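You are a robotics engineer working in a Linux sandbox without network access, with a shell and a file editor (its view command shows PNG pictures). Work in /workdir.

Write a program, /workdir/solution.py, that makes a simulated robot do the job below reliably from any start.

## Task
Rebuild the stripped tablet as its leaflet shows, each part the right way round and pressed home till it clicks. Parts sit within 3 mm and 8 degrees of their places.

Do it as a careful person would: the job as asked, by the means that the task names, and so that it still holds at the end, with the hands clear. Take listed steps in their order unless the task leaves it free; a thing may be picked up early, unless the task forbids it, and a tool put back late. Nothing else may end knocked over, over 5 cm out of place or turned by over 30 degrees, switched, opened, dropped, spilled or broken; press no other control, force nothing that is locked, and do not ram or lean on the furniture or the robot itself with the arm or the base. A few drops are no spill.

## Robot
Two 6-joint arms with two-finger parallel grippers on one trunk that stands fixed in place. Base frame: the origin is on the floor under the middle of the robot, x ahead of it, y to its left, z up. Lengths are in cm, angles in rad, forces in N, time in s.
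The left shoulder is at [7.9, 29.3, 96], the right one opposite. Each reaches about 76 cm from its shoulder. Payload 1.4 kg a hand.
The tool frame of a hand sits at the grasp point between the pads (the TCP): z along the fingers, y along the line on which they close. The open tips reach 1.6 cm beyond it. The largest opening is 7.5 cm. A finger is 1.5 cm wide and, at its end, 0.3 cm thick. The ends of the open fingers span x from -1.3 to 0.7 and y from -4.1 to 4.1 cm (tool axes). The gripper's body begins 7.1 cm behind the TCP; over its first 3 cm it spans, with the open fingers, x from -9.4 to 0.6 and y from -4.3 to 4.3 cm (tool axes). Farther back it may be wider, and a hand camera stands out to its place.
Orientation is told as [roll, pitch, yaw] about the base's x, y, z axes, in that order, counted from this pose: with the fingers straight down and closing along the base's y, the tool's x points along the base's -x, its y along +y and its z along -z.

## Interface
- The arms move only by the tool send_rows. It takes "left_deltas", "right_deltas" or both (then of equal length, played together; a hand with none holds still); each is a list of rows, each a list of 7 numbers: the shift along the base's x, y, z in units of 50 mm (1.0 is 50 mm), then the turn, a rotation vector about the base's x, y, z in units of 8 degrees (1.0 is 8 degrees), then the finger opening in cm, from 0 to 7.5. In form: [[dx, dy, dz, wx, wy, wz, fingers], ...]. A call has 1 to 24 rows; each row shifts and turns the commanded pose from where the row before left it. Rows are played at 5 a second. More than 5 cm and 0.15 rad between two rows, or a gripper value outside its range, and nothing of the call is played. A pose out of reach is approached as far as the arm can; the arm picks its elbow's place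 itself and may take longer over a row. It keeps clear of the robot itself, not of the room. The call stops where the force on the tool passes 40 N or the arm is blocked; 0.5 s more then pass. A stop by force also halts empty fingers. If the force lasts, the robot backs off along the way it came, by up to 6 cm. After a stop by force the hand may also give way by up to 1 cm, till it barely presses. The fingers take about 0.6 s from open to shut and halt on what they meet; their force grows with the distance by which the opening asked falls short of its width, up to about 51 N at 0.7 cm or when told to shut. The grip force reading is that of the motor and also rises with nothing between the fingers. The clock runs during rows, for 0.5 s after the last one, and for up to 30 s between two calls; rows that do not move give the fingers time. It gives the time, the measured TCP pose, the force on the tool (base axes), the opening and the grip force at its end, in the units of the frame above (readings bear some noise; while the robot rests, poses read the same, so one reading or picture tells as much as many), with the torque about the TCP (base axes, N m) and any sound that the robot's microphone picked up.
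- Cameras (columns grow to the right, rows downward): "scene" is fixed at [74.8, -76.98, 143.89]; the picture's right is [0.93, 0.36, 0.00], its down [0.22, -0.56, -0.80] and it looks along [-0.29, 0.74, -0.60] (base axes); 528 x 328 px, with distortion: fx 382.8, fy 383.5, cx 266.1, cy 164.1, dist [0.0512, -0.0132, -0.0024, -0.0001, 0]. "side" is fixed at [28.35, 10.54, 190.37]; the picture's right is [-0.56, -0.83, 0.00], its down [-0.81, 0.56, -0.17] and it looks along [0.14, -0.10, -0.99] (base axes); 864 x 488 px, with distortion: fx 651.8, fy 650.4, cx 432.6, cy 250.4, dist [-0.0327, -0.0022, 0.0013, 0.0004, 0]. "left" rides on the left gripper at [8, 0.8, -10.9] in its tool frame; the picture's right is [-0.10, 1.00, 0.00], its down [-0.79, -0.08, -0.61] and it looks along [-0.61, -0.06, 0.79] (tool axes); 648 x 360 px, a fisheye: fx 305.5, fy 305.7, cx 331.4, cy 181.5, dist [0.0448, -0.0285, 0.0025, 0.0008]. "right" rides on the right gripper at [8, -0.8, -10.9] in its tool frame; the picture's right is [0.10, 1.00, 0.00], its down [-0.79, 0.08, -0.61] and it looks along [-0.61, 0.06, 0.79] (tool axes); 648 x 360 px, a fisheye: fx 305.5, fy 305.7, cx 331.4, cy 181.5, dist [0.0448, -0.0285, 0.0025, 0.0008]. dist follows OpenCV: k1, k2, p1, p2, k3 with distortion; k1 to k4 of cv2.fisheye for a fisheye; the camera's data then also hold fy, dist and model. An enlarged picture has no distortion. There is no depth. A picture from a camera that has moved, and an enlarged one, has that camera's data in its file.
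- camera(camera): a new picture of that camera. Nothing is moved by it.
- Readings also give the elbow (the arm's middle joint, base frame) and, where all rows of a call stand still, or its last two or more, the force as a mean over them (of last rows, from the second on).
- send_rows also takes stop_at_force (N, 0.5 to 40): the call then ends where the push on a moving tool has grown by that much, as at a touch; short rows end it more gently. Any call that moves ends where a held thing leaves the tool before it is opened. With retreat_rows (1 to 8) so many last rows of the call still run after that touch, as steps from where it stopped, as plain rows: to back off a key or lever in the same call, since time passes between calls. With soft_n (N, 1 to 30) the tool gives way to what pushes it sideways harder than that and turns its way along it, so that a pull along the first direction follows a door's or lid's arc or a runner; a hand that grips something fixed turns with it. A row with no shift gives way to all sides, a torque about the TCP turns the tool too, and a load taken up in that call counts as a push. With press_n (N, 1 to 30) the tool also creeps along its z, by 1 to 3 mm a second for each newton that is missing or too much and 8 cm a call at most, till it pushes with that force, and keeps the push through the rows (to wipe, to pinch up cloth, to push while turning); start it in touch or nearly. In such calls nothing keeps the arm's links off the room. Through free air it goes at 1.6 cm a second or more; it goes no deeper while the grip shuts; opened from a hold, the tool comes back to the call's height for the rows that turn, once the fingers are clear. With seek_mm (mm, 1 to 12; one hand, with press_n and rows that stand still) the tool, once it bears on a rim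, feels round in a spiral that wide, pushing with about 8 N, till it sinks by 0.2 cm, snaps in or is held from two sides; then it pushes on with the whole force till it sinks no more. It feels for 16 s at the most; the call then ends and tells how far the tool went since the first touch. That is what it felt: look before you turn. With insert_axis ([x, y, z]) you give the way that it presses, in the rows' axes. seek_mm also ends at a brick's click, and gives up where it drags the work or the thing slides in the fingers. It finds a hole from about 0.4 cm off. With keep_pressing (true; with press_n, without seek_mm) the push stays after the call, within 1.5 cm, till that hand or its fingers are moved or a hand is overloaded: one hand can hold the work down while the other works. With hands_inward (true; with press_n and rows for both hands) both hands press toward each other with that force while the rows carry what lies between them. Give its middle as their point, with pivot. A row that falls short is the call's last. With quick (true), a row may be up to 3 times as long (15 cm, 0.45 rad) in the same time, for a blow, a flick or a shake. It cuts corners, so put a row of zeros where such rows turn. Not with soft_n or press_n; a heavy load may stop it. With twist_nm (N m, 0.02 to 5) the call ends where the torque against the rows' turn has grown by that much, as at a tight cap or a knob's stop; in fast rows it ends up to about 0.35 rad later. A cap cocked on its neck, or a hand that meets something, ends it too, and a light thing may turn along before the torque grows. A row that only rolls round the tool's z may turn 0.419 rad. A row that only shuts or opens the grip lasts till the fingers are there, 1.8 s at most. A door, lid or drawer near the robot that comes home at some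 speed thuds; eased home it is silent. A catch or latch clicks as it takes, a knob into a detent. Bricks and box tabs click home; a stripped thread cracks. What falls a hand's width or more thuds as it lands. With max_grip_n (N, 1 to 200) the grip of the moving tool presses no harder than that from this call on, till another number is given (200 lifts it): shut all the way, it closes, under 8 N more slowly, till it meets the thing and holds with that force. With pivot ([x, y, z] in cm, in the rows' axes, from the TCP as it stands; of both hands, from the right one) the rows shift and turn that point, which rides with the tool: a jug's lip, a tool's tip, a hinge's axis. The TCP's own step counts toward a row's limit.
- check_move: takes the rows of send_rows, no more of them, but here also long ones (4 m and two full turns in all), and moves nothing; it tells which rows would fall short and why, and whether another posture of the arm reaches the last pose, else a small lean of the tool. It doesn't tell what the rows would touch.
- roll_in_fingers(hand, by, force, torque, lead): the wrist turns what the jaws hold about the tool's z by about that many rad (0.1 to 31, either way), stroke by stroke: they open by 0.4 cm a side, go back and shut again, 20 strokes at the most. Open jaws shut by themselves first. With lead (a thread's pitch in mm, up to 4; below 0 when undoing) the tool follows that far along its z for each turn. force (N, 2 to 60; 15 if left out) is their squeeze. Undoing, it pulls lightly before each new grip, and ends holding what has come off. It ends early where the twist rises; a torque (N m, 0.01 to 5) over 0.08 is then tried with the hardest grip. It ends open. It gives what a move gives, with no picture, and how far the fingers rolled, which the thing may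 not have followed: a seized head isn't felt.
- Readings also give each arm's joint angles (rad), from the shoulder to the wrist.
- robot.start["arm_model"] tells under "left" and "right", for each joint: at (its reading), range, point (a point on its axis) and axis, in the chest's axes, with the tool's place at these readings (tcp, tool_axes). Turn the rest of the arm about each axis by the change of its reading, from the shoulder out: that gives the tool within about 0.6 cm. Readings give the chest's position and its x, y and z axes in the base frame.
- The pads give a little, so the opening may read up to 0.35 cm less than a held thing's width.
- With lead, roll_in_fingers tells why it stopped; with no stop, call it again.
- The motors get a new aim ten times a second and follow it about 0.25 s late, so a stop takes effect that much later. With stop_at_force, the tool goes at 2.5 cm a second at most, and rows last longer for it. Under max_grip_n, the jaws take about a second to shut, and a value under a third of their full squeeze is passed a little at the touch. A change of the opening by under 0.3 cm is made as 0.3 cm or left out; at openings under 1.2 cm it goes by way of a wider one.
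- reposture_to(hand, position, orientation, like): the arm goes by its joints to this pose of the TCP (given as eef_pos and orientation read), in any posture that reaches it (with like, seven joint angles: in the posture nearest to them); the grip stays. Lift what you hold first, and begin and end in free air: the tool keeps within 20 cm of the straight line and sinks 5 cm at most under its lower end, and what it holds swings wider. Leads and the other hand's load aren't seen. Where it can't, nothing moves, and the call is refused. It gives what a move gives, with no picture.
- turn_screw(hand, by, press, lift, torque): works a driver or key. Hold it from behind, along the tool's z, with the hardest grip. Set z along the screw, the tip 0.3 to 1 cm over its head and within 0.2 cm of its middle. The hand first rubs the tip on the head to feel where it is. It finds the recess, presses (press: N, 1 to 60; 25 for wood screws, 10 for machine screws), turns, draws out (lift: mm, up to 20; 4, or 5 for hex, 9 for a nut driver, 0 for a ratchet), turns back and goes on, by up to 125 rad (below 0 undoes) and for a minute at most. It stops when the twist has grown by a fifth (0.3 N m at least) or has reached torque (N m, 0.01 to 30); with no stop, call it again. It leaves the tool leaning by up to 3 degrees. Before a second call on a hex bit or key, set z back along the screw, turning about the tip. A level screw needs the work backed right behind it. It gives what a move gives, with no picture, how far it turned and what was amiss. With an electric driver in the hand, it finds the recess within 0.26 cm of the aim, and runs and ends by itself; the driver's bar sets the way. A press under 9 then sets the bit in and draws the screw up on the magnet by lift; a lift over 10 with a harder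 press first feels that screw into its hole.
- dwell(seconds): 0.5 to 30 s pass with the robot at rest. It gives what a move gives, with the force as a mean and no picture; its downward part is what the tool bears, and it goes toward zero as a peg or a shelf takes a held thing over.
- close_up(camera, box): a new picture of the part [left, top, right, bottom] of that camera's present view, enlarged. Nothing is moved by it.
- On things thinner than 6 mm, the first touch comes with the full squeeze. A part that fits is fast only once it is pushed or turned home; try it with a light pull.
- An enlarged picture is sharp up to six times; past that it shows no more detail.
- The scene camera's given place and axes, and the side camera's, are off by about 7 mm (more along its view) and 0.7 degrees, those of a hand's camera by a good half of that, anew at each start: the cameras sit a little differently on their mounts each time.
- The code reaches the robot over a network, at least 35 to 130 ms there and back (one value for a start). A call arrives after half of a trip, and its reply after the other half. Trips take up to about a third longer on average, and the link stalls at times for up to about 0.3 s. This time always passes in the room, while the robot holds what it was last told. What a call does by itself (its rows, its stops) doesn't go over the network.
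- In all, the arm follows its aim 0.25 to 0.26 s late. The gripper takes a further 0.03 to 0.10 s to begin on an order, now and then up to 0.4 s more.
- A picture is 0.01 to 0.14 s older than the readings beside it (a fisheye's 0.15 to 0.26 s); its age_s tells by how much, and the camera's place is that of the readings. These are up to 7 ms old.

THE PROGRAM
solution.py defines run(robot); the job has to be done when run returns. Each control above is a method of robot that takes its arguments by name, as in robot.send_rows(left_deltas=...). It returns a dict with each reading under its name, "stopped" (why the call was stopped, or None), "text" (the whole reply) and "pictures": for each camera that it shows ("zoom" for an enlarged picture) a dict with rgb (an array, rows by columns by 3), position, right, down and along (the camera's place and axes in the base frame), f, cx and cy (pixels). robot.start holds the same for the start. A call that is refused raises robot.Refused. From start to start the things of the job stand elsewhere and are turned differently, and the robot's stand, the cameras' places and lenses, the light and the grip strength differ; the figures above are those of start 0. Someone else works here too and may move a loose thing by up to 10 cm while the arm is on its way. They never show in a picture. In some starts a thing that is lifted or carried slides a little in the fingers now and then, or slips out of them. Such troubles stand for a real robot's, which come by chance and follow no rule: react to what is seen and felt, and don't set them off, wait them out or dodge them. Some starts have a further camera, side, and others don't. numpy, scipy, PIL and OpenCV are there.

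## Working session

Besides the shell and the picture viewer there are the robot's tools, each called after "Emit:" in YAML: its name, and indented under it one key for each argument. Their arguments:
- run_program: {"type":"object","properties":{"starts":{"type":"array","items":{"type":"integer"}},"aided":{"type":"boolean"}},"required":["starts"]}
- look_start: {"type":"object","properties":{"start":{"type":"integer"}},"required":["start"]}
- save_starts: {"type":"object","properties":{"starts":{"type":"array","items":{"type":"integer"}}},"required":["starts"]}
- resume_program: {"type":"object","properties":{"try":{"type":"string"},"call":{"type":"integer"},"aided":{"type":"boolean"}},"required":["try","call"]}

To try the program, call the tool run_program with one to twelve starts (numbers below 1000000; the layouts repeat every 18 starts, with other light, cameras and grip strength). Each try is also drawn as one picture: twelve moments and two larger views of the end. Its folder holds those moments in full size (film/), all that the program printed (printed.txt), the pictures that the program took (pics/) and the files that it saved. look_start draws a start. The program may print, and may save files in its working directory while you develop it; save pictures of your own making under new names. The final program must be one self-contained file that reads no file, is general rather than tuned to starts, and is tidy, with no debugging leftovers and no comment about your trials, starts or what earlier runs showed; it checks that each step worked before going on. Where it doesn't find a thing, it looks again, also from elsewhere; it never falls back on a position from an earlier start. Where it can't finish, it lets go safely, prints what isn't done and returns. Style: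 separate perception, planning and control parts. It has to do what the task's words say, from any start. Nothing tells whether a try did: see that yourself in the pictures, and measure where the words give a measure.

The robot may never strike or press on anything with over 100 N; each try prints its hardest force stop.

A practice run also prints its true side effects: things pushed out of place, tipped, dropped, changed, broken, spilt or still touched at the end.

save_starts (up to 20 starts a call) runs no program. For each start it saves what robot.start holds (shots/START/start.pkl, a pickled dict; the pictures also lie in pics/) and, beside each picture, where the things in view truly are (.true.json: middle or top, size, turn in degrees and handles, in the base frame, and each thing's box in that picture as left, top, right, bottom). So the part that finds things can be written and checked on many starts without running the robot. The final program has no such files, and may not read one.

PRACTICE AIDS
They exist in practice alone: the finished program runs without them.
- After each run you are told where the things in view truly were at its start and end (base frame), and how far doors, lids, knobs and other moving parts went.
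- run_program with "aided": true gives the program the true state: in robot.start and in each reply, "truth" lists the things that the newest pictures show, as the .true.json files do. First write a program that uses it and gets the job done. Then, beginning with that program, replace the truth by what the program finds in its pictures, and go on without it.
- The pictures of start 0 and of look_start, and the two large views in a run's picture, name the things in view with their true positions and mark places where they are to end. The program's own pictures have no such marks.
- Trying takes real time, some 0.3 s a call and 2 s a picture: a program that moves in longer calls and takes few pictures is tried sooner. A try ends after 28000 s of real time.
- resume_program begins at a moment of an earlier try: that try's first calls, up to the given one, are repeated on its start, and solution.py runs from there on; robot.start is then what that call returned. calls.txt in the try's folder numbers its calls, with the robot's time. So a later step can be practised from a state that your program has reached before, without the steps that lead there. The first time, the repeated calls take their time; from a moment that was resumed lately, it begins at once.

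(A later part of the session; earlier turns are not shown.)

```bash
cd /workdir; ls; ls src; wc -l src/*.py; cat build.py; cat dev.py
```

```text
__pycache__
alltrue.txt
an1.py
an10.py
an11.py
an2.py
an3.py
an4.py
an5.py
an6.py
an7.py
an8.py
an9.py
ba.py
build.py
cal1.py
cal2.py
common.py
core.py
dev.py
devlib.py
exp_pick1.py
geo.py
layouts.pkl
mont.py
pics
plt.py
runs
shots
show.py
solution.py
src
start0
t1.py
t10.py
t11.py
t2.py
t3.py
t4.py
t5.py
t6.py
t7.py
t8.py
t9.py
v
vt.py
xlib.py
00_head.py
10_catalogue.py
20_vision.py
25_scene.py
30_kinematics.py
35_planner.py
40_arm.py
50_skills.py
60_job.py
   97 src/00_head.py
  267 src/10_catalogue.py
  386 src/20_vision.py
  154 src/25_scene.py
   82 src/30_kinematics.py
  209 src/35_planner.py
  173 src/40_arm.py
  298 src/50_skills.py
  266 src/60_job.py
 1932 total
import glob,sys
src=''.join(open(f).read() for f in sorted(glob.glob('/workdir/src/*.py')))
open('/workdir/core.py','w').write(src.rstrip()+'\n')
import core,pickle,time,os
from core import *
np.set_printoptions(precision=3,suppress=True,linewidth=170)
N=[0]; seen={}
def trace(tag,arm,picture,group,context,result):
    if not hasattr(picture,'n'):
        N[0]+=1; picture.n=N[0]
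    key={id(m):k for k,m in MODELS.items()}
    os.makedirs('tr',exist_ok=True)
    f='tr/%04d.pkl'%picture.n
    if not os.path.exists(f):
        pickle.dump(dict(jpg=cv2.imencode('.jpg',picture.rgb.astype(np.uint8),[1,93,cv2.IMWRITE_JPEG_SAMPLING_FACTOR,cv2.IMWRITE_JPEG_SAMPLING_FACTOR_444])[1],f=picture.f,c=picture.c,lens=picture.lens,dist=picture.dist,told=picture.told,mount=arm.mount if arm else None,width=arm.width if arm else None,side=arm.side if arm else None,q=arm.q if arm else None),open(f,'wb'))
    pickle.dump((tag,[(key[id(m)],T) for m,T in group],[(key[id(m)],T) for m,T in context],result.score),open(f,'ab'))
    print('   #%d %s %.2f %d'%(picture.n,tag,result.score,result.count),flush=True)
core.TRACE=trace
class Spy:
    """counts calls, keeps last truth"""
    def __init__(s,robot): s.r=robot; s.n=0; s.truth=robot.start.get('truth'); s.start=robot.start; s.Refused=robot.Refused; s.clock=0
    def __getattr__(s,name):
        f=getattr(s.r,name)
        def g(**k):
            r=f(**k); s.n+=1; s.truth=r.get('truth') or s.truth; s.clock=float(r['text'].split('clock:')[1].split()[0]) if 'clock:' in r['text'] else s.clock; s.last=r; return r
        return g
```

```bash
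cd /workdir; cat src/00_head.py src/10_catalogue.py
```

```text
"""Rebuild the stripped tablet in the order of its leaflet.

Layout of this file
  geometry    rigid transforms
  catalogue   shape, print and seat of every part, and the order of the leaflet
  perception  pictures, search and edge fitting of the catalogue's models
  planning    arm kinematics, choice of hand and grip
  control     friction-aware arm motion, looking, picking, placing, pressing
  job         the leaflet's steps with their checks and retries

Lengths are in cm, angles in rad, forces in N.
"""
import itertools
from collections import namedtuple

import cv2
import numpy as np
from scipy.linalg import block_diag
from scipy.spatial.transform import Rotation


# ============================================================================
# Geometry
# ============================================================================

def pose(xyz=(0, 0, 0), rot=None):
    """A 4x4 transform from a position and a rotation matrix."""
    T = np.eye(4)
    T[:3, 3] = xyz
    if rot is not None:
        T[:3, :3] = rot
    return T


def turn(rotvec):
    return cv2.Rodrigues(np.asarray(rotvec, float))[0]


def rotvec(R):
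    return Rotation.from_matrix(R[:3, :3]).as_rotvec()


def flat(x, y, z=0.0, yaw=0.0):
    """The pose of a thing that lies level."""
    return pose((x, y, z), turn((0, 0, yaw)))


def inv(T):
    return pose(-T[:3, :3].T @ T[:3, 3], T[:3, :3].T)


def apply(T, points):
    return np.asarray(points, float) @ T[:3, :3].T + T[:3, 3]


def step(xi):
    """A small motion (shift, rotation vector) as a transform."""
    return pose(xi[:3], turn(xi[3:]))


def unstep(T):
    return np.r_[T[:3, 3], rotvec(T)]


def wrap(angle):
    return (angle + np.pi) % (2 * np.pi) - np.pi


def yaw_of(T):
    return np.arctan2(T[1, 0] - T[0, 1], T[0, 0] + T[1, 1])


def tilt_of(T):
    return np.arccos(np.clip(T[2, 2], -1, 1))


def levelled(T, z=None):
    return flat(T[0, 3], T[1, 3], T[2, 3] if z is None else z, yaw_of(T))


def lifted(T, height):
    return flat(0, 0, height) @ T


def apart(A, B):
    """Distance between two poses as seen from above."""
    return np.linalg.norm(A[:2, 3] - B[:2, 3])


def unit(v):
    return v / np.maximum(np.linalg.norm(v, axis=-1, keepdims=True), 1e-9)


class Setback(Exception):
    """A step did not go as meant; the job takes stock and tries again."""
def TRACE(*args): pass  # DEV
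def LOG(*args): pass  # DEV

# ============================================================================
# Catalogue
# ============================================================================
# A model is a pile of upright prisms in painting order; a print is a prism of
# no height. Its frame lies at the middle of its underside, turned as in the
# leaflet: x to the right, y towards the main board's end, z up.

Block = namedtuple("Block", "outline foot z0 z1 colour shiny")

BLACK, DARK, SILVER, WHITE = (35, 35, 37), (66, 66, 70), (190, 190, 190), (215, 212, 208)
GOLD, ORANGE, RED, YELLOW = (200, 170, 75), (195, 100, 35), (180, 50, 48), (195, 170, 55)
GREEN, BLUE, PURPLE = (55, 125, 72), (55, 92, 150), (118, 68, 145)
GREY, WALL, MAT, BENCH = (165, 165, 165), (46, 46, 48), (52, 98, 94), (195, 190, 170)

WALL_TOP = 0.125        # height of the guide walls round a seat


def rounded(x, y, w, h, r=0.0):
    """Anticlockwise outline of a rectangle with rounded corners."""
    if r == 0:
        return np.array([(x + w / 2, y + h / 2), (x - w / 2, y + h / 2),
                         (x - w / 2, y - h / 2), (x + w / 2, y - h / 2)])
    rx, ry = min(r, w / 2), min(r, h / 2)
    count = 3 if r < 0.2 else 5 if r < 1.5 else 10
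    points = []
    for k, (sx, sy) in enumerate(((1, 1), (-1, 1), (-1, -1), (1, -1))):
        for a in np.linspace(k, k + 1, count) * np.pi / 2:
            points.append((x + sx * (w / 2 - rx) + rx * np.cos(a),
                           y + sy * (h / 2 - ry) + ry * np.sin(a)))
    points = np.array(points)
    return points[np.linalg.norm(points - np.roll(points, 1, 0), axis=1) > 1e-6]


def box(x, y, w, h, z0, z1, colour, r=0.0, shiny=False):
    outline = rounded(x, y, w, h, r)
    return Block(outline, outline, z0, z1, colour, shiny)


def mark(x, y, w, h, z, colour, r=0.0):
    return box(x, y, w, h, z, z, colour, r)


def fence(x, y, w, h, z0, z1, bevel, colour):
    """The bevelled guide walls round a seat; long sides have only their ends walled."""
    walls, outer = [], 0.095 + bevel
    for side, (length, across, order) in itertools.product((-1, 1), ((w, h, 1), (h, w, -1))):
        for at, run in [(0, length)] if length < 2.4 else [(length / 2 - 0.3, 0.6), (0.3 - length / 2, 0.6)]:
            top, foot = (rounded(*np.add((x, y), (at, side * (across / 2 + outer - thick / 2))[::order]),
                                 *(run, thick)[::order]) for thick in (0.055, 0.055 + bevel))
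            walls.append(Block(top, foot, z0, z1, colour, False))
    return walls


class Model:
    """Blocks, with points along their edges for fitting and a relief for keeping clear."""

    CELL = 0.05

    def __init__(self, blocks):
        self.blocks = blocks
        rows = []
        for index, b in enumerate(blocks):
            for lower, (outline, z) in enumerate([(b.outline, b.z1), (b.foot, b.z0)][:1 + (b.z1 > b.z0)]):
                for start, end in zip(outline, np.roll(outline, -1, 0)):
                    length = np.linalg.norm(end - start)
                    count = max(1, int(length / 0.1))
                    at = start + np.outer((np.arange(count) + 0.5) / count, end - start)
                    rest = (z, *(end - start) / length, 0, index, lower)
                    rows.append(np.c_[at, np.tile(rest, (count, 1))])
        rows = np.vstack(rows)
        self.points, self.tangents = rows[:, :3], rows[:, 3:6]
        self.owner, self.lower = rows[:, 6].astype(int), rows[:, 7] > 0
        self.shiny = np.array([b.shiny for b in blocks])[self.owner]
        self.low, self.high = self.points.min(0), self.points.max(0)
        self.size = self.high - self.low
        self.radius = np.linalg.norm(self.points[:, :2], axis=1).max()
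        self.corners = np.c_[rounded(0, 0, *self.size[:2]), np.zeros(4)]
        self.relief = np.full((self.size[1::-1] / self.CELL).astype(int) + 5, -9, np.float32)
        for b in blocks:
            cv2.fillConvexPoly(self.relief, self.cells(b.foot).astype(np.int32), b.z1)

    def cells(self, points):
        return np.round((points[:, :2] - self.low[:2]) / self.CELL).astype(int) + 2

    def height(self, points):
        """The top surface's height over each point; far below where there is none."""
        column, row = np.clip(self.cells(points), 0, np.array(self.relief.shape[::-1]) - 1).T
        return self.relief[row, column]


def main_board():
    top = 0.28
    return Model([box(0, 0, 9.2, 4.0, 0, 0.23, (50, 103, 62), 0.2),
                  mark(0, 0, 5.8, 3.8, top, (38, 92, 52)),
                  mark(-1.39, 0.53, 1.63, 1.22, top, BLACK), mark(1.8, 0.57, 1.05, 1.15, top, BLACK),
                  mark(0, -1.25, 1.3, 0.55, top, GOLD),
                  *fence(-1.4, 0.6, 2.6, 2.2, top, 0.33, 0.04, SILVER),
                  *fence(1.8, 0.6, 1.8, 2.2, top, 0.33, 0.04, SILVER)])


def socket_board():
    return Model([box(0, 0, 4.4, 1.6, 0, 0.21, BLUE, 0.1), mark(0, 0.43, 1.02, 0.47, 0.22, GOLD),
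                  box(0, -0.43, 0.85, 0.66, 0.21, 0.5, SILVER, 0.05, True)])


def shield_can(w):
    holes = [mark(i * w * 0.228, j * 0.5, w * 0.092, 0.2, 0.29, (55, 55, 60), 1.0)
             for i in (-1, 0, 1) for j in (-1, 0, 1)]
    return Model([box(0, 0, w - 0.02, 2.17, 0, 0.25, SILVER, 0.08, True), *holes])


def heat_sink():
    return Model([box(0, 0, 5.6, 2.2, 0, 0.27, (215, 125, 65))])


def ribbon():
    top = 0.34
    corners = np.array([(0, 4.3), (-0.42, 3.45), (0.42, 3.45)])
    arrow = Block(corners, corners, top, top, WHITE, False)
    return Model([box(0, -5.0, 1.4, 0.7, 0, top, BLACK), box(0, 5.0, 1.4, 0.7, 0, top, DARK, 0, True),
                  box(0, 0, 1.2, 9.3, top - 0.03, top, (180, 100, 32)), arrow])


def modem():
    pins = [mark(0.2 * k - 0.9, -1.27, 0.12, 0.38, 0.16, (215, 195, 120)) for k in range(10)]
    return Model([box(0, 0, 2.2, 3.0, 0, 0.15, (50, 78, 130), 0.1), *pins,
                  box(0, 0.3, 2.1, 2.3, 0.15, 0.38, WHITE, 0.08),
                  mark(0.02, 0.02, 0.8, 0.88, 0.41, (85, 85, 85))])


def selfie_camera():
    return Model([box(0, 0, 1.1, 1.6, 0, 0.52, PURPLE, 0.1), mark(0, 0.2, 0.34, 0.34, 0.54, WHITE, 1.0),
                  mark(0, -0.58, 0.92, 0.36, 0.54, (175, 100, 65))])


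def rear_camera():
    return Model([box(0, 0, 1.4, 1.9, 0, 0.7, BLACK, 0.1), mark(0, -0.72, 1.22, 0.36, 0.7, (185, 110, 68))])


def motor():
    return Model([box(0, 0, 1.3, 1.3, 0, 0.46, RED, 0.65), mark(0, 0, 1.0, 1.0, 0.47, SILVER, 0.5)])


def headphone_socket():
    return Model([box(0, 0, 1.6, 1.0, 0, 0.57, GREEN, 0.1), mark(0.48, 0, 0.42, 0.82, 0.59, (220, 200, 100))])


def antenna():
    top, copper = 0.54, (175, 135, 65)
    trace = [(-1.15, 0.03, 0.11, 0.6), (-0.86, 0.27, 0.68, 0.11), (-0.56, 0, 0.11, 0.64),
             (-0.29, -0.27, 0.64, 0.11), (-0.02, 0, 0.11, 0.64), (0.26, 0.27, 0.66, 0.11)]
    return Model([box(0, 0, 2.8, 1.0, 0, top, (205, 200, 190), 0.1), mark(0.98, 0, 0.52, 0.52, top, RED, 0.26),
                  *[mark(*t, top, copper) for t in trace]])


def speaker():
    top = 0.73
    slots = [mark(0, 0.19 + 0.232 * k, 1.1, 0.11, top, BLACK) for k in range(6)]
    return Model([box(0, 0, 2.0, 3.6, 0, 0.7, (45, 45, 45), 0.15), mark(0, 0.75, 1.55, 1.65, top, SILVER, 0.3),
                  *slots, mark(-0.36, -1.39, 0.37, 0.36, top, GOLD), mark(0.36, -1.39, 0.37, 0.36, top, GOLD)])


def battery():
    top = 0.64
    return Model([box(0, 0, 5.6, 8.4, 0, top, (185, 183, 182), 0.15, True),
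                  mark(0, 3.94, 5.42, 0.33, top, YELLOW), mark(0, -3.94, 5.42, 0.33, top, YELLOW),
                  mark(0, 3.95, 1.6, 0.5, top, RED), mark(1.52, 2.62, 1.31, 1.31, top, (115, 113, 112))])


def cover():
    top = 0.88
    feet = [mark(sx * 10.78, sy * 6.8, 2.0, 2.0, 0.97, ORANGE, 0.7) for sx, sy in ((-1, -1), (1, -1), (1, 1))]
    posts = [box(0, sy * 2.62, 2.0, 0.8, 1.0, 2.38, ORANGE, 0.1) for sy in (-1, 1)]
    return Model([box(0, 0, 24, 16, 0, top, DARK, 1.2), *feet, mark(-11.13, 7.1, 1.2, 1.2, 0.97, ORANGE, 0.4),
                  mark(-9.2, 5.71, 1.7, 1.72, 1.02, SILVER, 0.85), mark(-9.2, 5.71, 1.3, 1.3, 1.04, BLACK, 0.65),
                  mark(0, 0, 6.86, 6.86, 0.99, (40, 40, 43), 3.42), *posts,
                  box(0, 0, 2.33, 6.15, 2.38, 3.1, ORANGE, 0.2)])


MODELS = {
    "main board": main_board(), "socket board": socket_board(),
    "large can": shield_can(2.6), "small can": shield_can(1.8),
    "heat sink": heat_sink(), "ribbon": ribbon(), "modem": modem(),
    "selfie camera": selfie_camera(), "rear camera": rear_camera(),
    "motor": motor(), "headphone socket": headphone_socket(),
    "antenna": antenna(), "speaker": speaker(), "battery": battery(), "cover": cover(),
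}

# How a part is handled: the lowest and highest place of the fingertips above
# its underside, the size of what they close on, and where it is pressed home.
Handling = namedtuple("Handling", "tips size spots", defaults=(None, ((0, 0),)))
HANDLING = {
    "main board": Handling((-0.24, 0.02)),
    "socket board": Handling((-0.24, 0.02), spots=((0, -0.4),)),
    "large can": Handling((-0.14, 0.08)), "small can": Handling((-0.14, 0.08)),
    "heat sink": Handling((-0.14, 0.1)),
    "ribbon": Handling((-0.12, 0.14), spots=((0, 0), (0, 5.0), (0, -5.0))),
    "modem": Handling((-0.12, 0.14)),
    "selfie camera": Handling((0.0, 0.3)), "rear camera": Handling((0.1, 0.4)),
    "motor": Handling((-0.02, 0.26)), "headphone socket": Handling((0.02, 0.32)),
    "antenna": Handling((0.0, 0.3)), "speaker": Handling((0.1, 0.4)),
    "battery": Handling((0.12, 0.4)),
    "cover": Handling((1.7, 2.2), (2.33, 6.15), ((0, 0), (-10, -6), (10, -6), (10, 6), (-10, 4))),
}

# The leaflet's steps in order: the kind of part, the middle of its underside
# in the shell (whose frame lies on its floor), and the colour that marks it.
Seat = namedtuple("Seat", "kind at colour")
SEATS = [
    Seat("main board", (0, 5.4, 0), GREEN), Seat("socket board", (0, -6.6, 0), BLUE),
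    Seat("large can", (-1.4, 6.0, 0.23), None), Seat("small can", (1.8, 6.0, 0.23), None),
    Seat("heat sink", (0, 6.0, 0.5), None),
    Seat("ribbon", (0, -1.0, 0.23), None),
    Seat("modem", (-9.4, 1.4, 0), WHITE), Seat("selfie camera", (-6.4, 6.2, 0), PURPLE),
    Seat("rear camera", (-9.2, 5.6, 0), BLACK),
    Seat("motor", (8.4, -1.0, 0), RED), Seat("headphone socket", (10.6, 0.2, 0), GREEN),
    Seat("antenna", (7.4, 6.6, 0), (205, 190, 145)), Seat("antenna", (9.6, 3.6, 0), (205, 190, 145)),
    Seat("speaker", (-9.2, -5.0, 0), BLACK), Seat("speaker", (9.2, -5.0, 0), BLACK),
    Seat("battery", (-4.0, -1.2, 0), YELLOW), Seat("battery", (4.0, -1.2, 0), YELLOW),
    Seat("cover", (0, 0, 0.13), None),
]

PROUD = 0.11            # a part stands this far above its seat till it clicks
MAT_TOP = 74.2          # height of the work mat
SHELL_FLOOR = 0.35      # the shell's floor above the mat
TRAY_FLOOR = 0.45       # a tray's floor above the mat
PEDESTAL = 0.72         # a part on its pedestal above the tray's floor


def shell():
    blocks = [box(0, 0, 24, 16, -SHELL_FLOOR, 0.13, WALL, 1.2), mark(0, 0, 23.56, 15.56, 0.02, GREY, 1.0)]
    for seat in SEATS:
        if seat.colour:
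            (x, y, _), (w, h, _) = seat.at, MODELS[seat.kind].size
            blocks += [mark(x, y, 0.6 * w, 0.6 * h, 0, seat.colour), *fence(x, y, w, h, 0, WALL_TOP, 0.095, WALL)]
    for side in (-1, 1):        # the clips for the cover
        blocks += [box(side * 11.68, y, 0.2, 1.0, 0, 0.32, WALL) for y in (-2.18, 5.82)]
        blocks += [box(side * 5.54, y, 1.0, 0.2, 0, 0.32, WALL) for y in (-7.7, 7.67)]
    return Model(blocks)


def tray(rows):
    """A tray's model and its pedestals as (kind, x, y); parts lie 3 cm apart in centred rows."""
    sizes = [np.array([MODELS[kind].size[:2] for kind in row]) for row in rows]
    widths = [s[:, 0].sum() + 3 * (len(s) - 1) for s in sizes]
    depth = sum(s[:, 1].max() + 3 for s in sizes) - 3
    blocks, places = [box(0, 0, max(widths) + 1.6, depth + 1.6, -0.33, 0, GREY, 0.5)], []
    y = -depth / 2
    for row, size, width in zip(rows, sizes, widths):
        x, middle = -width / 2, y + size[:, 1].max() / 2
        for kind, (w, h) in zip(row, size):
            places.append((kind, x + w / 2, middle))
            blocks.append(box(x + w / 2, middle, max(w - 1, 0.85), max(h - 1, 0.85), 0, PEDESTAL - 0.05, (58, 98, 138)))
            x += w + 3
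        y += size[:, 1].max() + 3
    return Model(blocks), places


MODELS["shell"] = shell()
TRAYS = {}
MODELS["large tray"], TRAYS["large tray"] = tray([
    ["large can", "small can", "heat sink", "modem"], ["main board", "socket board", "motor"],
    ["battery", "battery", "ribbon"]])
MODELS["small tray"], TRAYS["small tray"] = tray([
    ["rear camera", "selfie camera", "headphone socket", "antenna"], ["speaker", "speaker", "antenna"]])
```

```bash
cd /workdir; cat src/20_vision.py
```

```text
# ============================================================================
# Perception
# ============================================================================
# Bodies are (model, pose) pairs. Everything here works in the camera's frame
# unless a camera pose is passed along.

class Picture:
    """A picture with its lens. `hidden` marks pixels that the fingers cover."""

    def __init__(self, data):
        self.rgb = np.asarray(data["rgb"]).astype(np.float32)
        self.shape = self.rgb.shape[:2]
        self.f = np.array([data["f"], data.get("fy", data["f"])], float)
        self.c = np.array([data["cx"], data["cy"]], float)
        self.lens = data.get("model")
        self.dist = np.array(data["dist"], float) if self.lens else None
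        axes = np.c_[data["right"], data["down"], data["along"]]
        self.told = pose(data["position"], Rotation.from_matrix(axes).as_matrix())
        self.hidden = np.zeros(self.shape, bool)
        self._levels = {}

    def project(self, points):
        points = np.asarray(points, float)
        xy = points[..., :2] / np.maximum(points[..., 2:], 0.5)
        r2 = (xy ** 2).sum(-1, keepdims=True)
        if self.lens == "fisheye":
            r = np.sqrt(r2) + 1e-9
            a = np.arctan(r)
            xy = xy * a * np.polyval(np.r_[self.dist[3::-1], 1], np.minimum(a, 1.25) ** 2) / r
        elif self.lens:
            k1, k2, p1, p2, k3 = self.dist
            r2, x, y = np.minimum(r2, 1.5), xy[..., :1], xy[..., 1:]
            xy = xy * np.polyval([k3, k2, k1, 1], r2) + np.concatenate(
                [2 * p1 * x * y + p2 * (r2 + 2 * x * x), p1 * (r2 + 2 * y * y) + 2 * p2 * x * y], -1)
        return xy * self.f + self.c

    def shows(self, uv, margin=0):
        """Which pixels lie in the picture and clear of the fingers."""
        h, w = self.shape
        u, v = uv[..., 0], uv[..., 1]
        inside = (u >= margin) & (v >= margin) & (u < w - 1 - margin) & (v < h - 1 - margin)
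        return inside & ~self.hidden[np.clip(v, 0, h - 1).astype(int), np.clip(u, 0, w - 1).astype(int)]

    def blurred(self, scale):
        if scale not in self._levels:
            self._levels[scale] = cv2.GaussianBlur(self.rgb, (0, 0), 0.8 * scale)
        return self._levels[scale]


def sample(image, uv, interpolation=cv2.INTER_LINEAR):
    """The image's values at an array of pixel places."""
    grid = uv.reshape(len(uv), -1, 2).astype(np.float32)
    out = cv2.remap(image, grid, None, interpolation, borderMode=cv2.BORDER_REPLICATE)
    return out.reshape(uv.shape[:-1] + image.shape[2:])


def render(bodies, project, shape, up, background=MAT):
    """Paint bodies from the lowest up. Returns colours and, per pixel, the
    number of the face that shows: 2 * block for a top, one more for a side."""
    colours = np.empty(shape + (3,), np.float32)
    colours[:] = background
    faces = np.full(shape, -1, np.float32)
    firsts = np.cumsum([0] + [len(model.blocks) for model, _ in bodies])

    def paint(uv, colour, face):
        outline = np.round(np.clip(uv, -4000, 4000) * 16).astype(np.int32)
        cv2.fillConvexPoly(colours, outline, colour, shift=4)
        cv2.fillConvexPoly(faces, outline, float(face), shift=4)

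    heights = [up @ T[:3, 3] + (model.low[2] if model.low[2] < 0 else 0) for model, T in bodies]
    for k in np.argsort(heights, kind="stable"):
        model, T = bodies[k]
        for index, b in enumerate(model.blocks, firsts[k]):
            n = len(b.outline)
            points = apply(T, np.c_[np.r_[b.outline, b.foot], np.repeat([b.z1, b.z0], n)])
            if points[:, 2].max() < 1:
                continue
            uv = project(points)
            if (uv.max(0) < 0).any() or (uv.min(0) > shape[::-1]).any():
                continue
            if b.z1 > b.z0:
                hull = cv2.convexHull(uv.astype(np.float32))[:, 0]
                paint(hull, tuple(0.55 * v for v in b.colour), 2 * index + 1)
            paint(uv[:n], b.colour, 2 * index)
    return colours, faces


Edges = namedtuple("Edges", "points normals places strength body")
Fit = namedtuple("Fit", "pose score count covariance shares")


def find_edges(picture, group, context, scale, reach):
    """Where the picture shows the edges that the group's bodies should make.

    For each visible edge point, up to three places along its normal (as
    normal . pixel) at which the colour changes in the expected way."""
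    up = group[0][1][:3, 2]
    shape = tuple(int(np.ceil(n / scale)) for n in picture.shape)
    colours, faces = render(group + context, lambda p: picture.project(p) / scale, shape, up)
    parts, first = [], 0
    for k, (model, T) in enumerate(group):
        per_point = 0.1 * picture.f[0] / max(np.linalg.norm(T[:3, 3]), 8.0)
        every = slice(None, None, max(1, int(round(3.5 * scale / per_point))))
        parts.append(np.c_[apply(T, model.points[every]), model.tangents[every] @ T[:3, :3].T,
                           2 * (first + model.owner[every]) + model.lower[every], model.shiny[every],
                           np.full(len(model.points[every]), k)])
        first += len(model.blocks)
    rows = np.vstack(parts)
    uv = picture.project(rows[:, :3])
    keep = (rows[:, 2] > 2) & picture.shows(uv, 2 * scale)
    rows, uv = rows[keep], uv[keep]
    if len(rows) < 4:
        return None
    along = unit(picture.project(rows[:, :3] + 0.01 * rows[:, 3:6]) - uv)
    normals = np.c_[-along[:, 1], along[:, 0]]
    probe = uv[:, None] / scale + normals[:, None] * np.array([-1.2, 1.9])[:, None]
    face, colour = sample(faces, probe, cv2.INTER_NEAREST), sample(colours, probe, cv2.INTER_NEAREST)
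    change = colour[:, 1] - colour[:, 0]
    contrast = np.linalg.norm(change, axis=1)
    any_sign = (face[:, 1] < 0) | (rows[:, 7] > 0)
    own = (face[:, 0] == rows[:, 6]) | (face[:, 0] == rows[:, 6] + 1) & (rows[:, 6] % 2 == 0)
    keep = own & (face[:, 1] != face[:, 0]) & (any_sign | (contrast > 38))
    keep &= picture.shows(uv + 3 * scale * normals) & picture.shows(uv - 3 * scale * normals)
    if keep.sum() < 4:
        return None
    rows, uv, along, normals, change, any_sign = (a[keep] for a in (rows, uv, along, normals, change, any_sign))

    offsets = np.arange(-reach - 2, reach + 3) * scale
    grid = (uv[:, None, None] + normals[:, None, None] * offsets[:, None, None]
            + along[:, None, None] * (np.array([-1.3, 0, 1.3]) * scale)[:, None])
    profile = sample(picture.blurred(scale), grid).mean(2)
    slope = profile[:, 2:] - profile[:, :-2]
    size = np.linalg.norm(slope, axis=2)
    agree = (slope * unit(change)[:, None]).sum(2)
    response = np.where(any_sign[:, None], size, np.maximum(agree, 0))
    left, mid, right = response[:, :-2], response[:, 1:-1], response[:, 2:]
    peak = (mid > left) & (mid >= right) & (mid > 9) & (mid > 0.55 * size[:, 1:-1])
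    peak &= mid > 0.25 * mid.max(1, keepdims=True)
    shift = 0.5 * (left - right) / np.minimum(left - 2 * mid + right, -1e-6)
    best = np.argsort(-mid * peak, axis=1)[:, :3]
    places = np.take_along_axis(offsets[2:-2] + shift * scale, best, 1) + (uv * normals).sum(1)[:, None]
    strength = np.take_along_axis(np.minimum(mid / 30, 1) * peak, best, 1)
    return Edges(rows[:, :3], normals, places, strength, rows[:, 8].astype(int))


def fit(picture, group, pivot, sigma, context=(), slack=0.3, start=None):
    """Move a rigid group of bodies till its edges lie on the picture's.

    The group's poses are given relative to the frame `pivot`, whose expected
    pose in the camera's frame is known to `sigma` (three shifts and three
    turns in that frame). `slack` is how far off the first guess may look, in
    cm. The result holds the fitted pivot, the share of edges that matched (in
    all and per body), their number and the remaining uncertainty."""
    T = pivot if start is None else start
    prior = np.diag(1 / np.square(sigma))
    pixels = slack * picture.f[0] / np.linalg.norm((T @ group[0][1])[:3, 3])
    scales = [s for s in (8, 4, 2) if pixels > 3 * s]
    stages = [(s, 7, 4.0) for s in scales] + [(1, 7, 3.0), (1, 4, 1.2)]
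    for scale, reach, width in stages:
        edges = find_edges(picture, [(m, T @ P) for m, P in group], list(context), scale, reach)
        if edges is None:
            return Fit(T, 0.0, 0, np.diag(np.square(sigma)), np.zeros(len(group)))
        local = apply(inv(T), edges.points)
        for tolerance in np.geomspace(width, 0.9, 6) * scale:
            points = apply(T, local)
            uv = picture.project(points)
            gaps = edges.places - (uv * edges.normals).sum(1)[:, None]
            weights = edges.strength / (1 + (gaps / tolerance) ** 2) ** 2
            choice = weights.argmax(1)[:, None]
            gap, weight = np.take_along_axis(gaps, choice, 1)[:, 0], np.take_along_axis(weights, choice, 1)[:, 0]
            pull = np.stack([((picture.project(points + 0.01 * axis) - uv) * edges.normals).sum(1) / 0.01
                             for axis in T[:3, :3].T], 1)
            J = np.c_[pull, np.cross(local, pull)]
            weight = weight / (1.5 * scale) ** 2
            information = J.T @ (J * weight[:, None]) + prior
            T = T @ step(np.linalg.solve(information, J.T @ (weight * gap) - prior @ unstep(inv(pivot) @ T)))
    hit = ((np.abs(gaps) < 1.5) & (edges.strength > 0)).any(1)
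    shares = np.array([hit[edges.body == k].mean() if (edges.body == k).sum() > 5 else np.nan
                       for k in range(len(group))])
    return Fit(T, hit.mean(), int(hit.sum()), np.linalg.inv(information), shares)


def edge_field(rgb, floor):
    """Colour gradients of about unit length, with hue weighed above brightness."""
    log = np.log(cv2.GaussianBlur(rgb, (0, 0), 1.0) + 25)
    channels = cv2.transform(log, np.array([[0.33, 0.34, 0.33], [1.4, -1.4, 0], [0.6, 0.6, -1.2]]))
    gx, gy = (cv2.Sobel(channels, cv2.CV_32F, dx, 1 - dx, scale=1 / 8) for dx in (1, 0))
    size = np.sqrt((gx ** 2 + gy ** 2).sum(2, keepdims=True) + floor ** 2)
    return gx / size, gy / size


def search(picture, camera, group, centre, reach, yaws, density, backgrounds=(MAT,), count=3):
    """Likely poses of a level group within `reach` of `centre` (its frame's
    place in the base frame), best first, as (score, pose)."""
    radius = max(model.radius + np.linalg.norm(P[:2, 3]) for model, P in group) + 3 / density
    model, P = group[0]
    plane = centre[2] + P[2, 3] + model.blocks[0].z1
    eye, view = camera[:3, 3], inv(camera)
    half, span = int(radius * density) + 1, int(reach * density) + 1
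    axis = np.arange(-half - span, half + span + 1) / density
    ground = np.stack(np.broadcast_arrays(centre[0] + axis[:, None], centre[1] + axis, plane), -1)
    points = apply(view, ground)
    uv = picture.project(points)
    seen = picture.shows(uv) & (points[..., 2] > 2)
    if not seen.any():
        return []
    shrink = picture.f[0] / np.median(np.linalg.norm(points[seen], axis=1)) / density
    top = sample(picture.blurred(max(1, int(0.5 * shrink))), uv)
    seen = cv2.erode(seen.astype(np.float32), np.ones((5, 5)))
    field = [g * seen[..., None] for g in edge_field(top, 0.025)]

    def onto_plane(points):
        rays = points @ camera[:3, :3].T
        spot = eye[:2] + rays[:, :2] * (plane - eye[2]) / np.minimum(rays[:, 2:], -0.1)
        return ((spot - centre[:2]) * density + half)[:, ::-1] * 2 + 0.5

    found = []
    for yaw, background in itertools.product(yaws, backgrounds):
        T = view @ flat(*centre, yaw)
        size = 2 * half + 1
        colours, _ = render([(m, T @ P) for m, P in group], onto_plane, (2 * size, 2 * size), T[:3, 2], background)
        template = edge_field(cv2.resize(colours, (size, size), interpolation=cv2.INTER_AREA), 0.04)
        energy = sum((g ** 2).sum(2) for g in template)
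        match = sum(cv2.matchTemplate(a, b, cv2.TM_CCORR) for a, b in zip(field, template))
        match /= cv2.matchTemplate(seen, energy, cv2.TM_CCORR) + 0.25 * energy.sum()
        for _ in range(count):
            i, j = np.unravel_index(match.argmax(), match.shape)
            found.append((1.25 * match[i, j], flat(centre[0] + (i - span) / density,
                                                   centre[1] + (j - span) / density, centre[2], yaw)))
            cv2.circle(match, (int(j), int(i)), int(0.4 * half) + 1, -1.0, -1)
    found.sort(key=lambda item: -item[0])
    distinct = []
    for score, T in found:
        if all(np.linalg.norm(T[:2, 3] - U[:2, 3]) > 0.4 * radius or abs(wrap(yaw_of(T) - yaw_of(U))) > 0.6
               for _, U in distinct):
            distinct.append((score, T))
    return distinct[:count]


def likeness(picture, model, T):
    """How well the colours on a body's top match the picture's, from 0 to 1."""
    _, faces = render([(model, T)], picture.project, picture.shape, T[:3, 2])
    faces[picture.hidden] = -1
    ratios, areas = [], []
    for colour in sorted({b.colour for b in model.blocks}):
        tops = [2 * k for k, b in enumerate(model.blocks) if b.colour == colour]
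        pixels = picture.rgb[np.isin(faces, tops)]
        if len(pixels) >= 12:
            ratios.append(np.log((np.median(pixels, 0) + 30) / np.add(colour, 30)))
            areas.append(len(pixels))
    if not ratios:
        return 0.0
    ratios, weights = np.array(ratios), np.power(areas, 0.25)
    light = ratios.mean(1)
    tint = np.linalg.norm(ratios - light[:, None], axis=1)
    light -= np.clip(np.average(light, weights=weights), -0.35, 0.35)
    return float(np.exp(-np.average((tint / 0.3) ** 2 + (light / 0.5) ** 2, weights=weights)))


# The hand's frame has the tool's axes and lies midway between the fingertips,
# at the corner that faces the camera. FINGER holds one finger's corners in it.
HAND = pose((0.5, 0, 1.6))
FINGER_END = 0.95       # width of a finger's flat end
FINGER_ROUNDING = 0.11  # how far that end lies beyond the outline that the camera sees
FINGER = np.array([(x, y, z) for z, near, far, thick in ((0.05, 0.06, -1.0, 0.33), (-8.7, 0.3, -9.9, 2.5))
                   for x in (near, far) for y in (-0.04, thick)])
PALM = np.array(list(itertools.product((0.3, -10.0), (-6.5, 6.5), (-8.5, -12.0))))


def hide_hand(picture, mount, width):
    """Mark what the fingers and the palm cover, for a camera at `mount` in the hand."""
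    mask = np.zeros(picture.shape, np.uint8)
    for corners in ((FINGER + (0, width / 2, 0)) * (1, side, 1) for side in (-1, 1)):
        paint_hull(mask, picture, apply(inv(mount), corners))
    paint_hull(mask, picture, apply(inv(mount), PALM))
    picture.hidden = cv2.dilate(mask, np.ones((5, 5))) > 0


def paint_hull(mask, picture, corners):
    share = np.linspace(0, 1, 5)[:, None, None, None]
    points = (share * corners[:, None] + (1 - share) * corners).reshape(-1, 3)
    uv = np.clip(picture.project(points), -3000, 3000).astype(np.int32)
    cv2.fillConvexPoly(mask, cv2.convexHull(uv), 1)


def find_fingertips(pictures, mount, width):
    """The camera's true place in the hand, from pictures of the open fingers over
    different ground: only the fingers are dark in all of them. None if they don't show."""
    picture = pictures[0]
    bright = cv2.GaussianBlur(np.max([p.rgb[..., 1] for p in pictures], 0), (0, 0), 0.7)
    rays = []
    for side in (-1, 1):
        u, v = picture.project(apply(inv(mount), (0, side * width / 2, 0))).round().astype(int)
        patch = cv2.resize(bright[v - 35:v + 45, u - 50:u + 50], None, fx=4, fy=4, interpolation=cv2.INTER_CUBIC)
        low, high = np.percentile(patch, (3, 60))
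        _, labels = cv2.connectedComponents((patch < (low + high) / 2).astype(np.uint8))
        if high < 1.5 * low or not labels[-1].any():
            return None
        finger = labels == np.bincount(labels[-1][labels[-1] > 0]).argmax()
        top = np.flatnonzero(finger.any(1))[0]
        rows = np.arange(top + 28, min(top + 84, len(finger)))
        if top == 0 or len(rows) < 20:
            return None
        inner = [np.flatnonzero(finger[row])[0 if side > 0 else -1] - 0.5 * side for row in rows]
        tip = np.array([np.polyval(np.polyfit(rows, inner, 1), top), top - 0.5])
        rays.append(mount[:3, :3] @ np.r_[((tip + 0.5) / 4 - 0.5 + (u - 50, v - 35) - picture.c) / picture.f, 1])
    depths = np.linalg.lstsq(np.c_[-rays[0], rays[1]], (0, width, 0), rcond=None)[0]
    place = -(depths[0] * rays[0] + depths[1] * rays[1]) / 2 - (0, 0, FINGER_ROUNDING)
    return pose(place, mount[:3, :3]) if np.linalg.norm(place - mount[:3, 3]) < 1.0 else None


class Anchor:
    """A frame that stays put: a first guess of its pose, and how far off that may be."""

    def __init__(self, guess):
        self.pose, self.sigma = guess, np.array((1.5, 1.5, 0.1, 0.001, 0.001, 0.03))


class Belief:
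    """How far a hand truly lies from where its motors read it.

    A Gaussian process over the sightings of anchors: steady offsets of the joints,
    the hand and the base, a part that changes with posture, a part that drifts
    from look to look, and the error of each anchor's own guess."""

    JOINT, HAND, BASE = (0.01, 0.01, 0.015, 0.02, 0.02, 0.04), (0.4,) * 3 + (0.04,) * 3, (0.3,) * 3 + (0.005,) * 3
    POSTURE, DRIFT = np.repeat([0.3, 0.008], 3), np.repeat([0.08, 0.004], 3)
    MEMORY = 60

    def __init__(self, chain):
        self.chain, self.sightings, self.looks = chain, [], 0

    def _describe(self, q, anchor):
        hand = self.chain.forward(q) @ HAND
        steady = np.hstack([self.chain.jacobian(q) * self.JOINT,
                            np.kron(np.eye(2), hand[:3, :3]) * self.HAND, np.diag(self.BASE)])
        own = np.eye(6)
        own[:3, 3:] = np.cross(np.eye(3), hand[:3, 3] - anchor.pose[:3, 3]).T
        return q, self.looks, anchor, steady, own * anchor.sigma

    def _kernel(self, these, those):
        (q, t, anchor, steady, own), (q2, t2, anchor2, steady2, own2) = zip(*these), zip(*those)
        distance = np.linalg.norm(np.array(q)[:, None] - np.array(q2), axis=2)
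        later = np.abs(np.subtract.outer(t, t2))
        same = np.array([[a is b for b in anchor2] for a in anchor], float)
        return (np.vstack(steady) @ np.vstack(steady2).T
                + np.kron(same, np.ones((6, 6))) * (np.vstack(own) @ np.vstack(own2).T)
                + np.kron(np.exp(-distance ** 2 / 0.5), np.diag(self.POSTURE ** 2))
                + np.kron(np.exp(-later / 3 - distance / 0.4), np.diag(self.DRIFT ** 2)))

    def note(self, q, anchor, hand, covariance):
        """At the joint angles q the hand was seen at `hand`, taking the anchor's guess as true."""
        self.looks += 1
        read = self.chain.forward(q) @ HAND
        error = np.r_[hand[:3, 3] - read[:3, 3], rotvec(hand[:3, :3] @ read[:3, :3].T)]
        if len(self.sightings) >= self.MEMORY:
            angles = np.array([s[0][0] for s in self.sightings])
            gaps = np.linalg.norm(angles[:, None] - angles, axis=2) + np.tril(np.full((len(angles),) * 2, 9.0))
            del self.sightings[gaps[:-10].min(1).argmin()]
        self.sightings.append((self._describe(q, anchor), error, covariance))
        inputs, errors, noises = zip(*self.sightings)
        self.weights = np.linalg.solve(self._kernel(inputs, inputs) + block_diag(*noises), np.concatenate(errors))

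    def knows(self, anchor):
        return any(inputs[2] is anchor for inputs, _, _ in self.sightings)

    def error(self, q, anchor):
        if not self.sightings:
            return np.zeros(6)
        return self._kernel([self._describe(q, anchor)], [s[0] for s in self.sightings]) @ self.weights

    def hand(self, q, anchor):
        error, read = self.error(q, anchor), self.chain.forward(q) @ HAND
        return pose(read[:3, 3] + error[:3], turn(error[3:]) @ read[:3, :3])

    def tool(self, hand, anchor, rounds=3):
        """The tool pose that the motors read when the hand is at a pose."""
        tool = hand @ inv(HAND)
        for _ in range(rounds):
            error = self.error(self.chain.inverse(tool)[0], anchor)
            tool = pose(hand[:3, 3] - error[:3], turn(-error[3:]) @ hand[:3, :3]) @ inv(HAND)
        return tool

    def joints(self, hand, anchor):
        return self.chain.solve(self.tool(hand, anchor))
```

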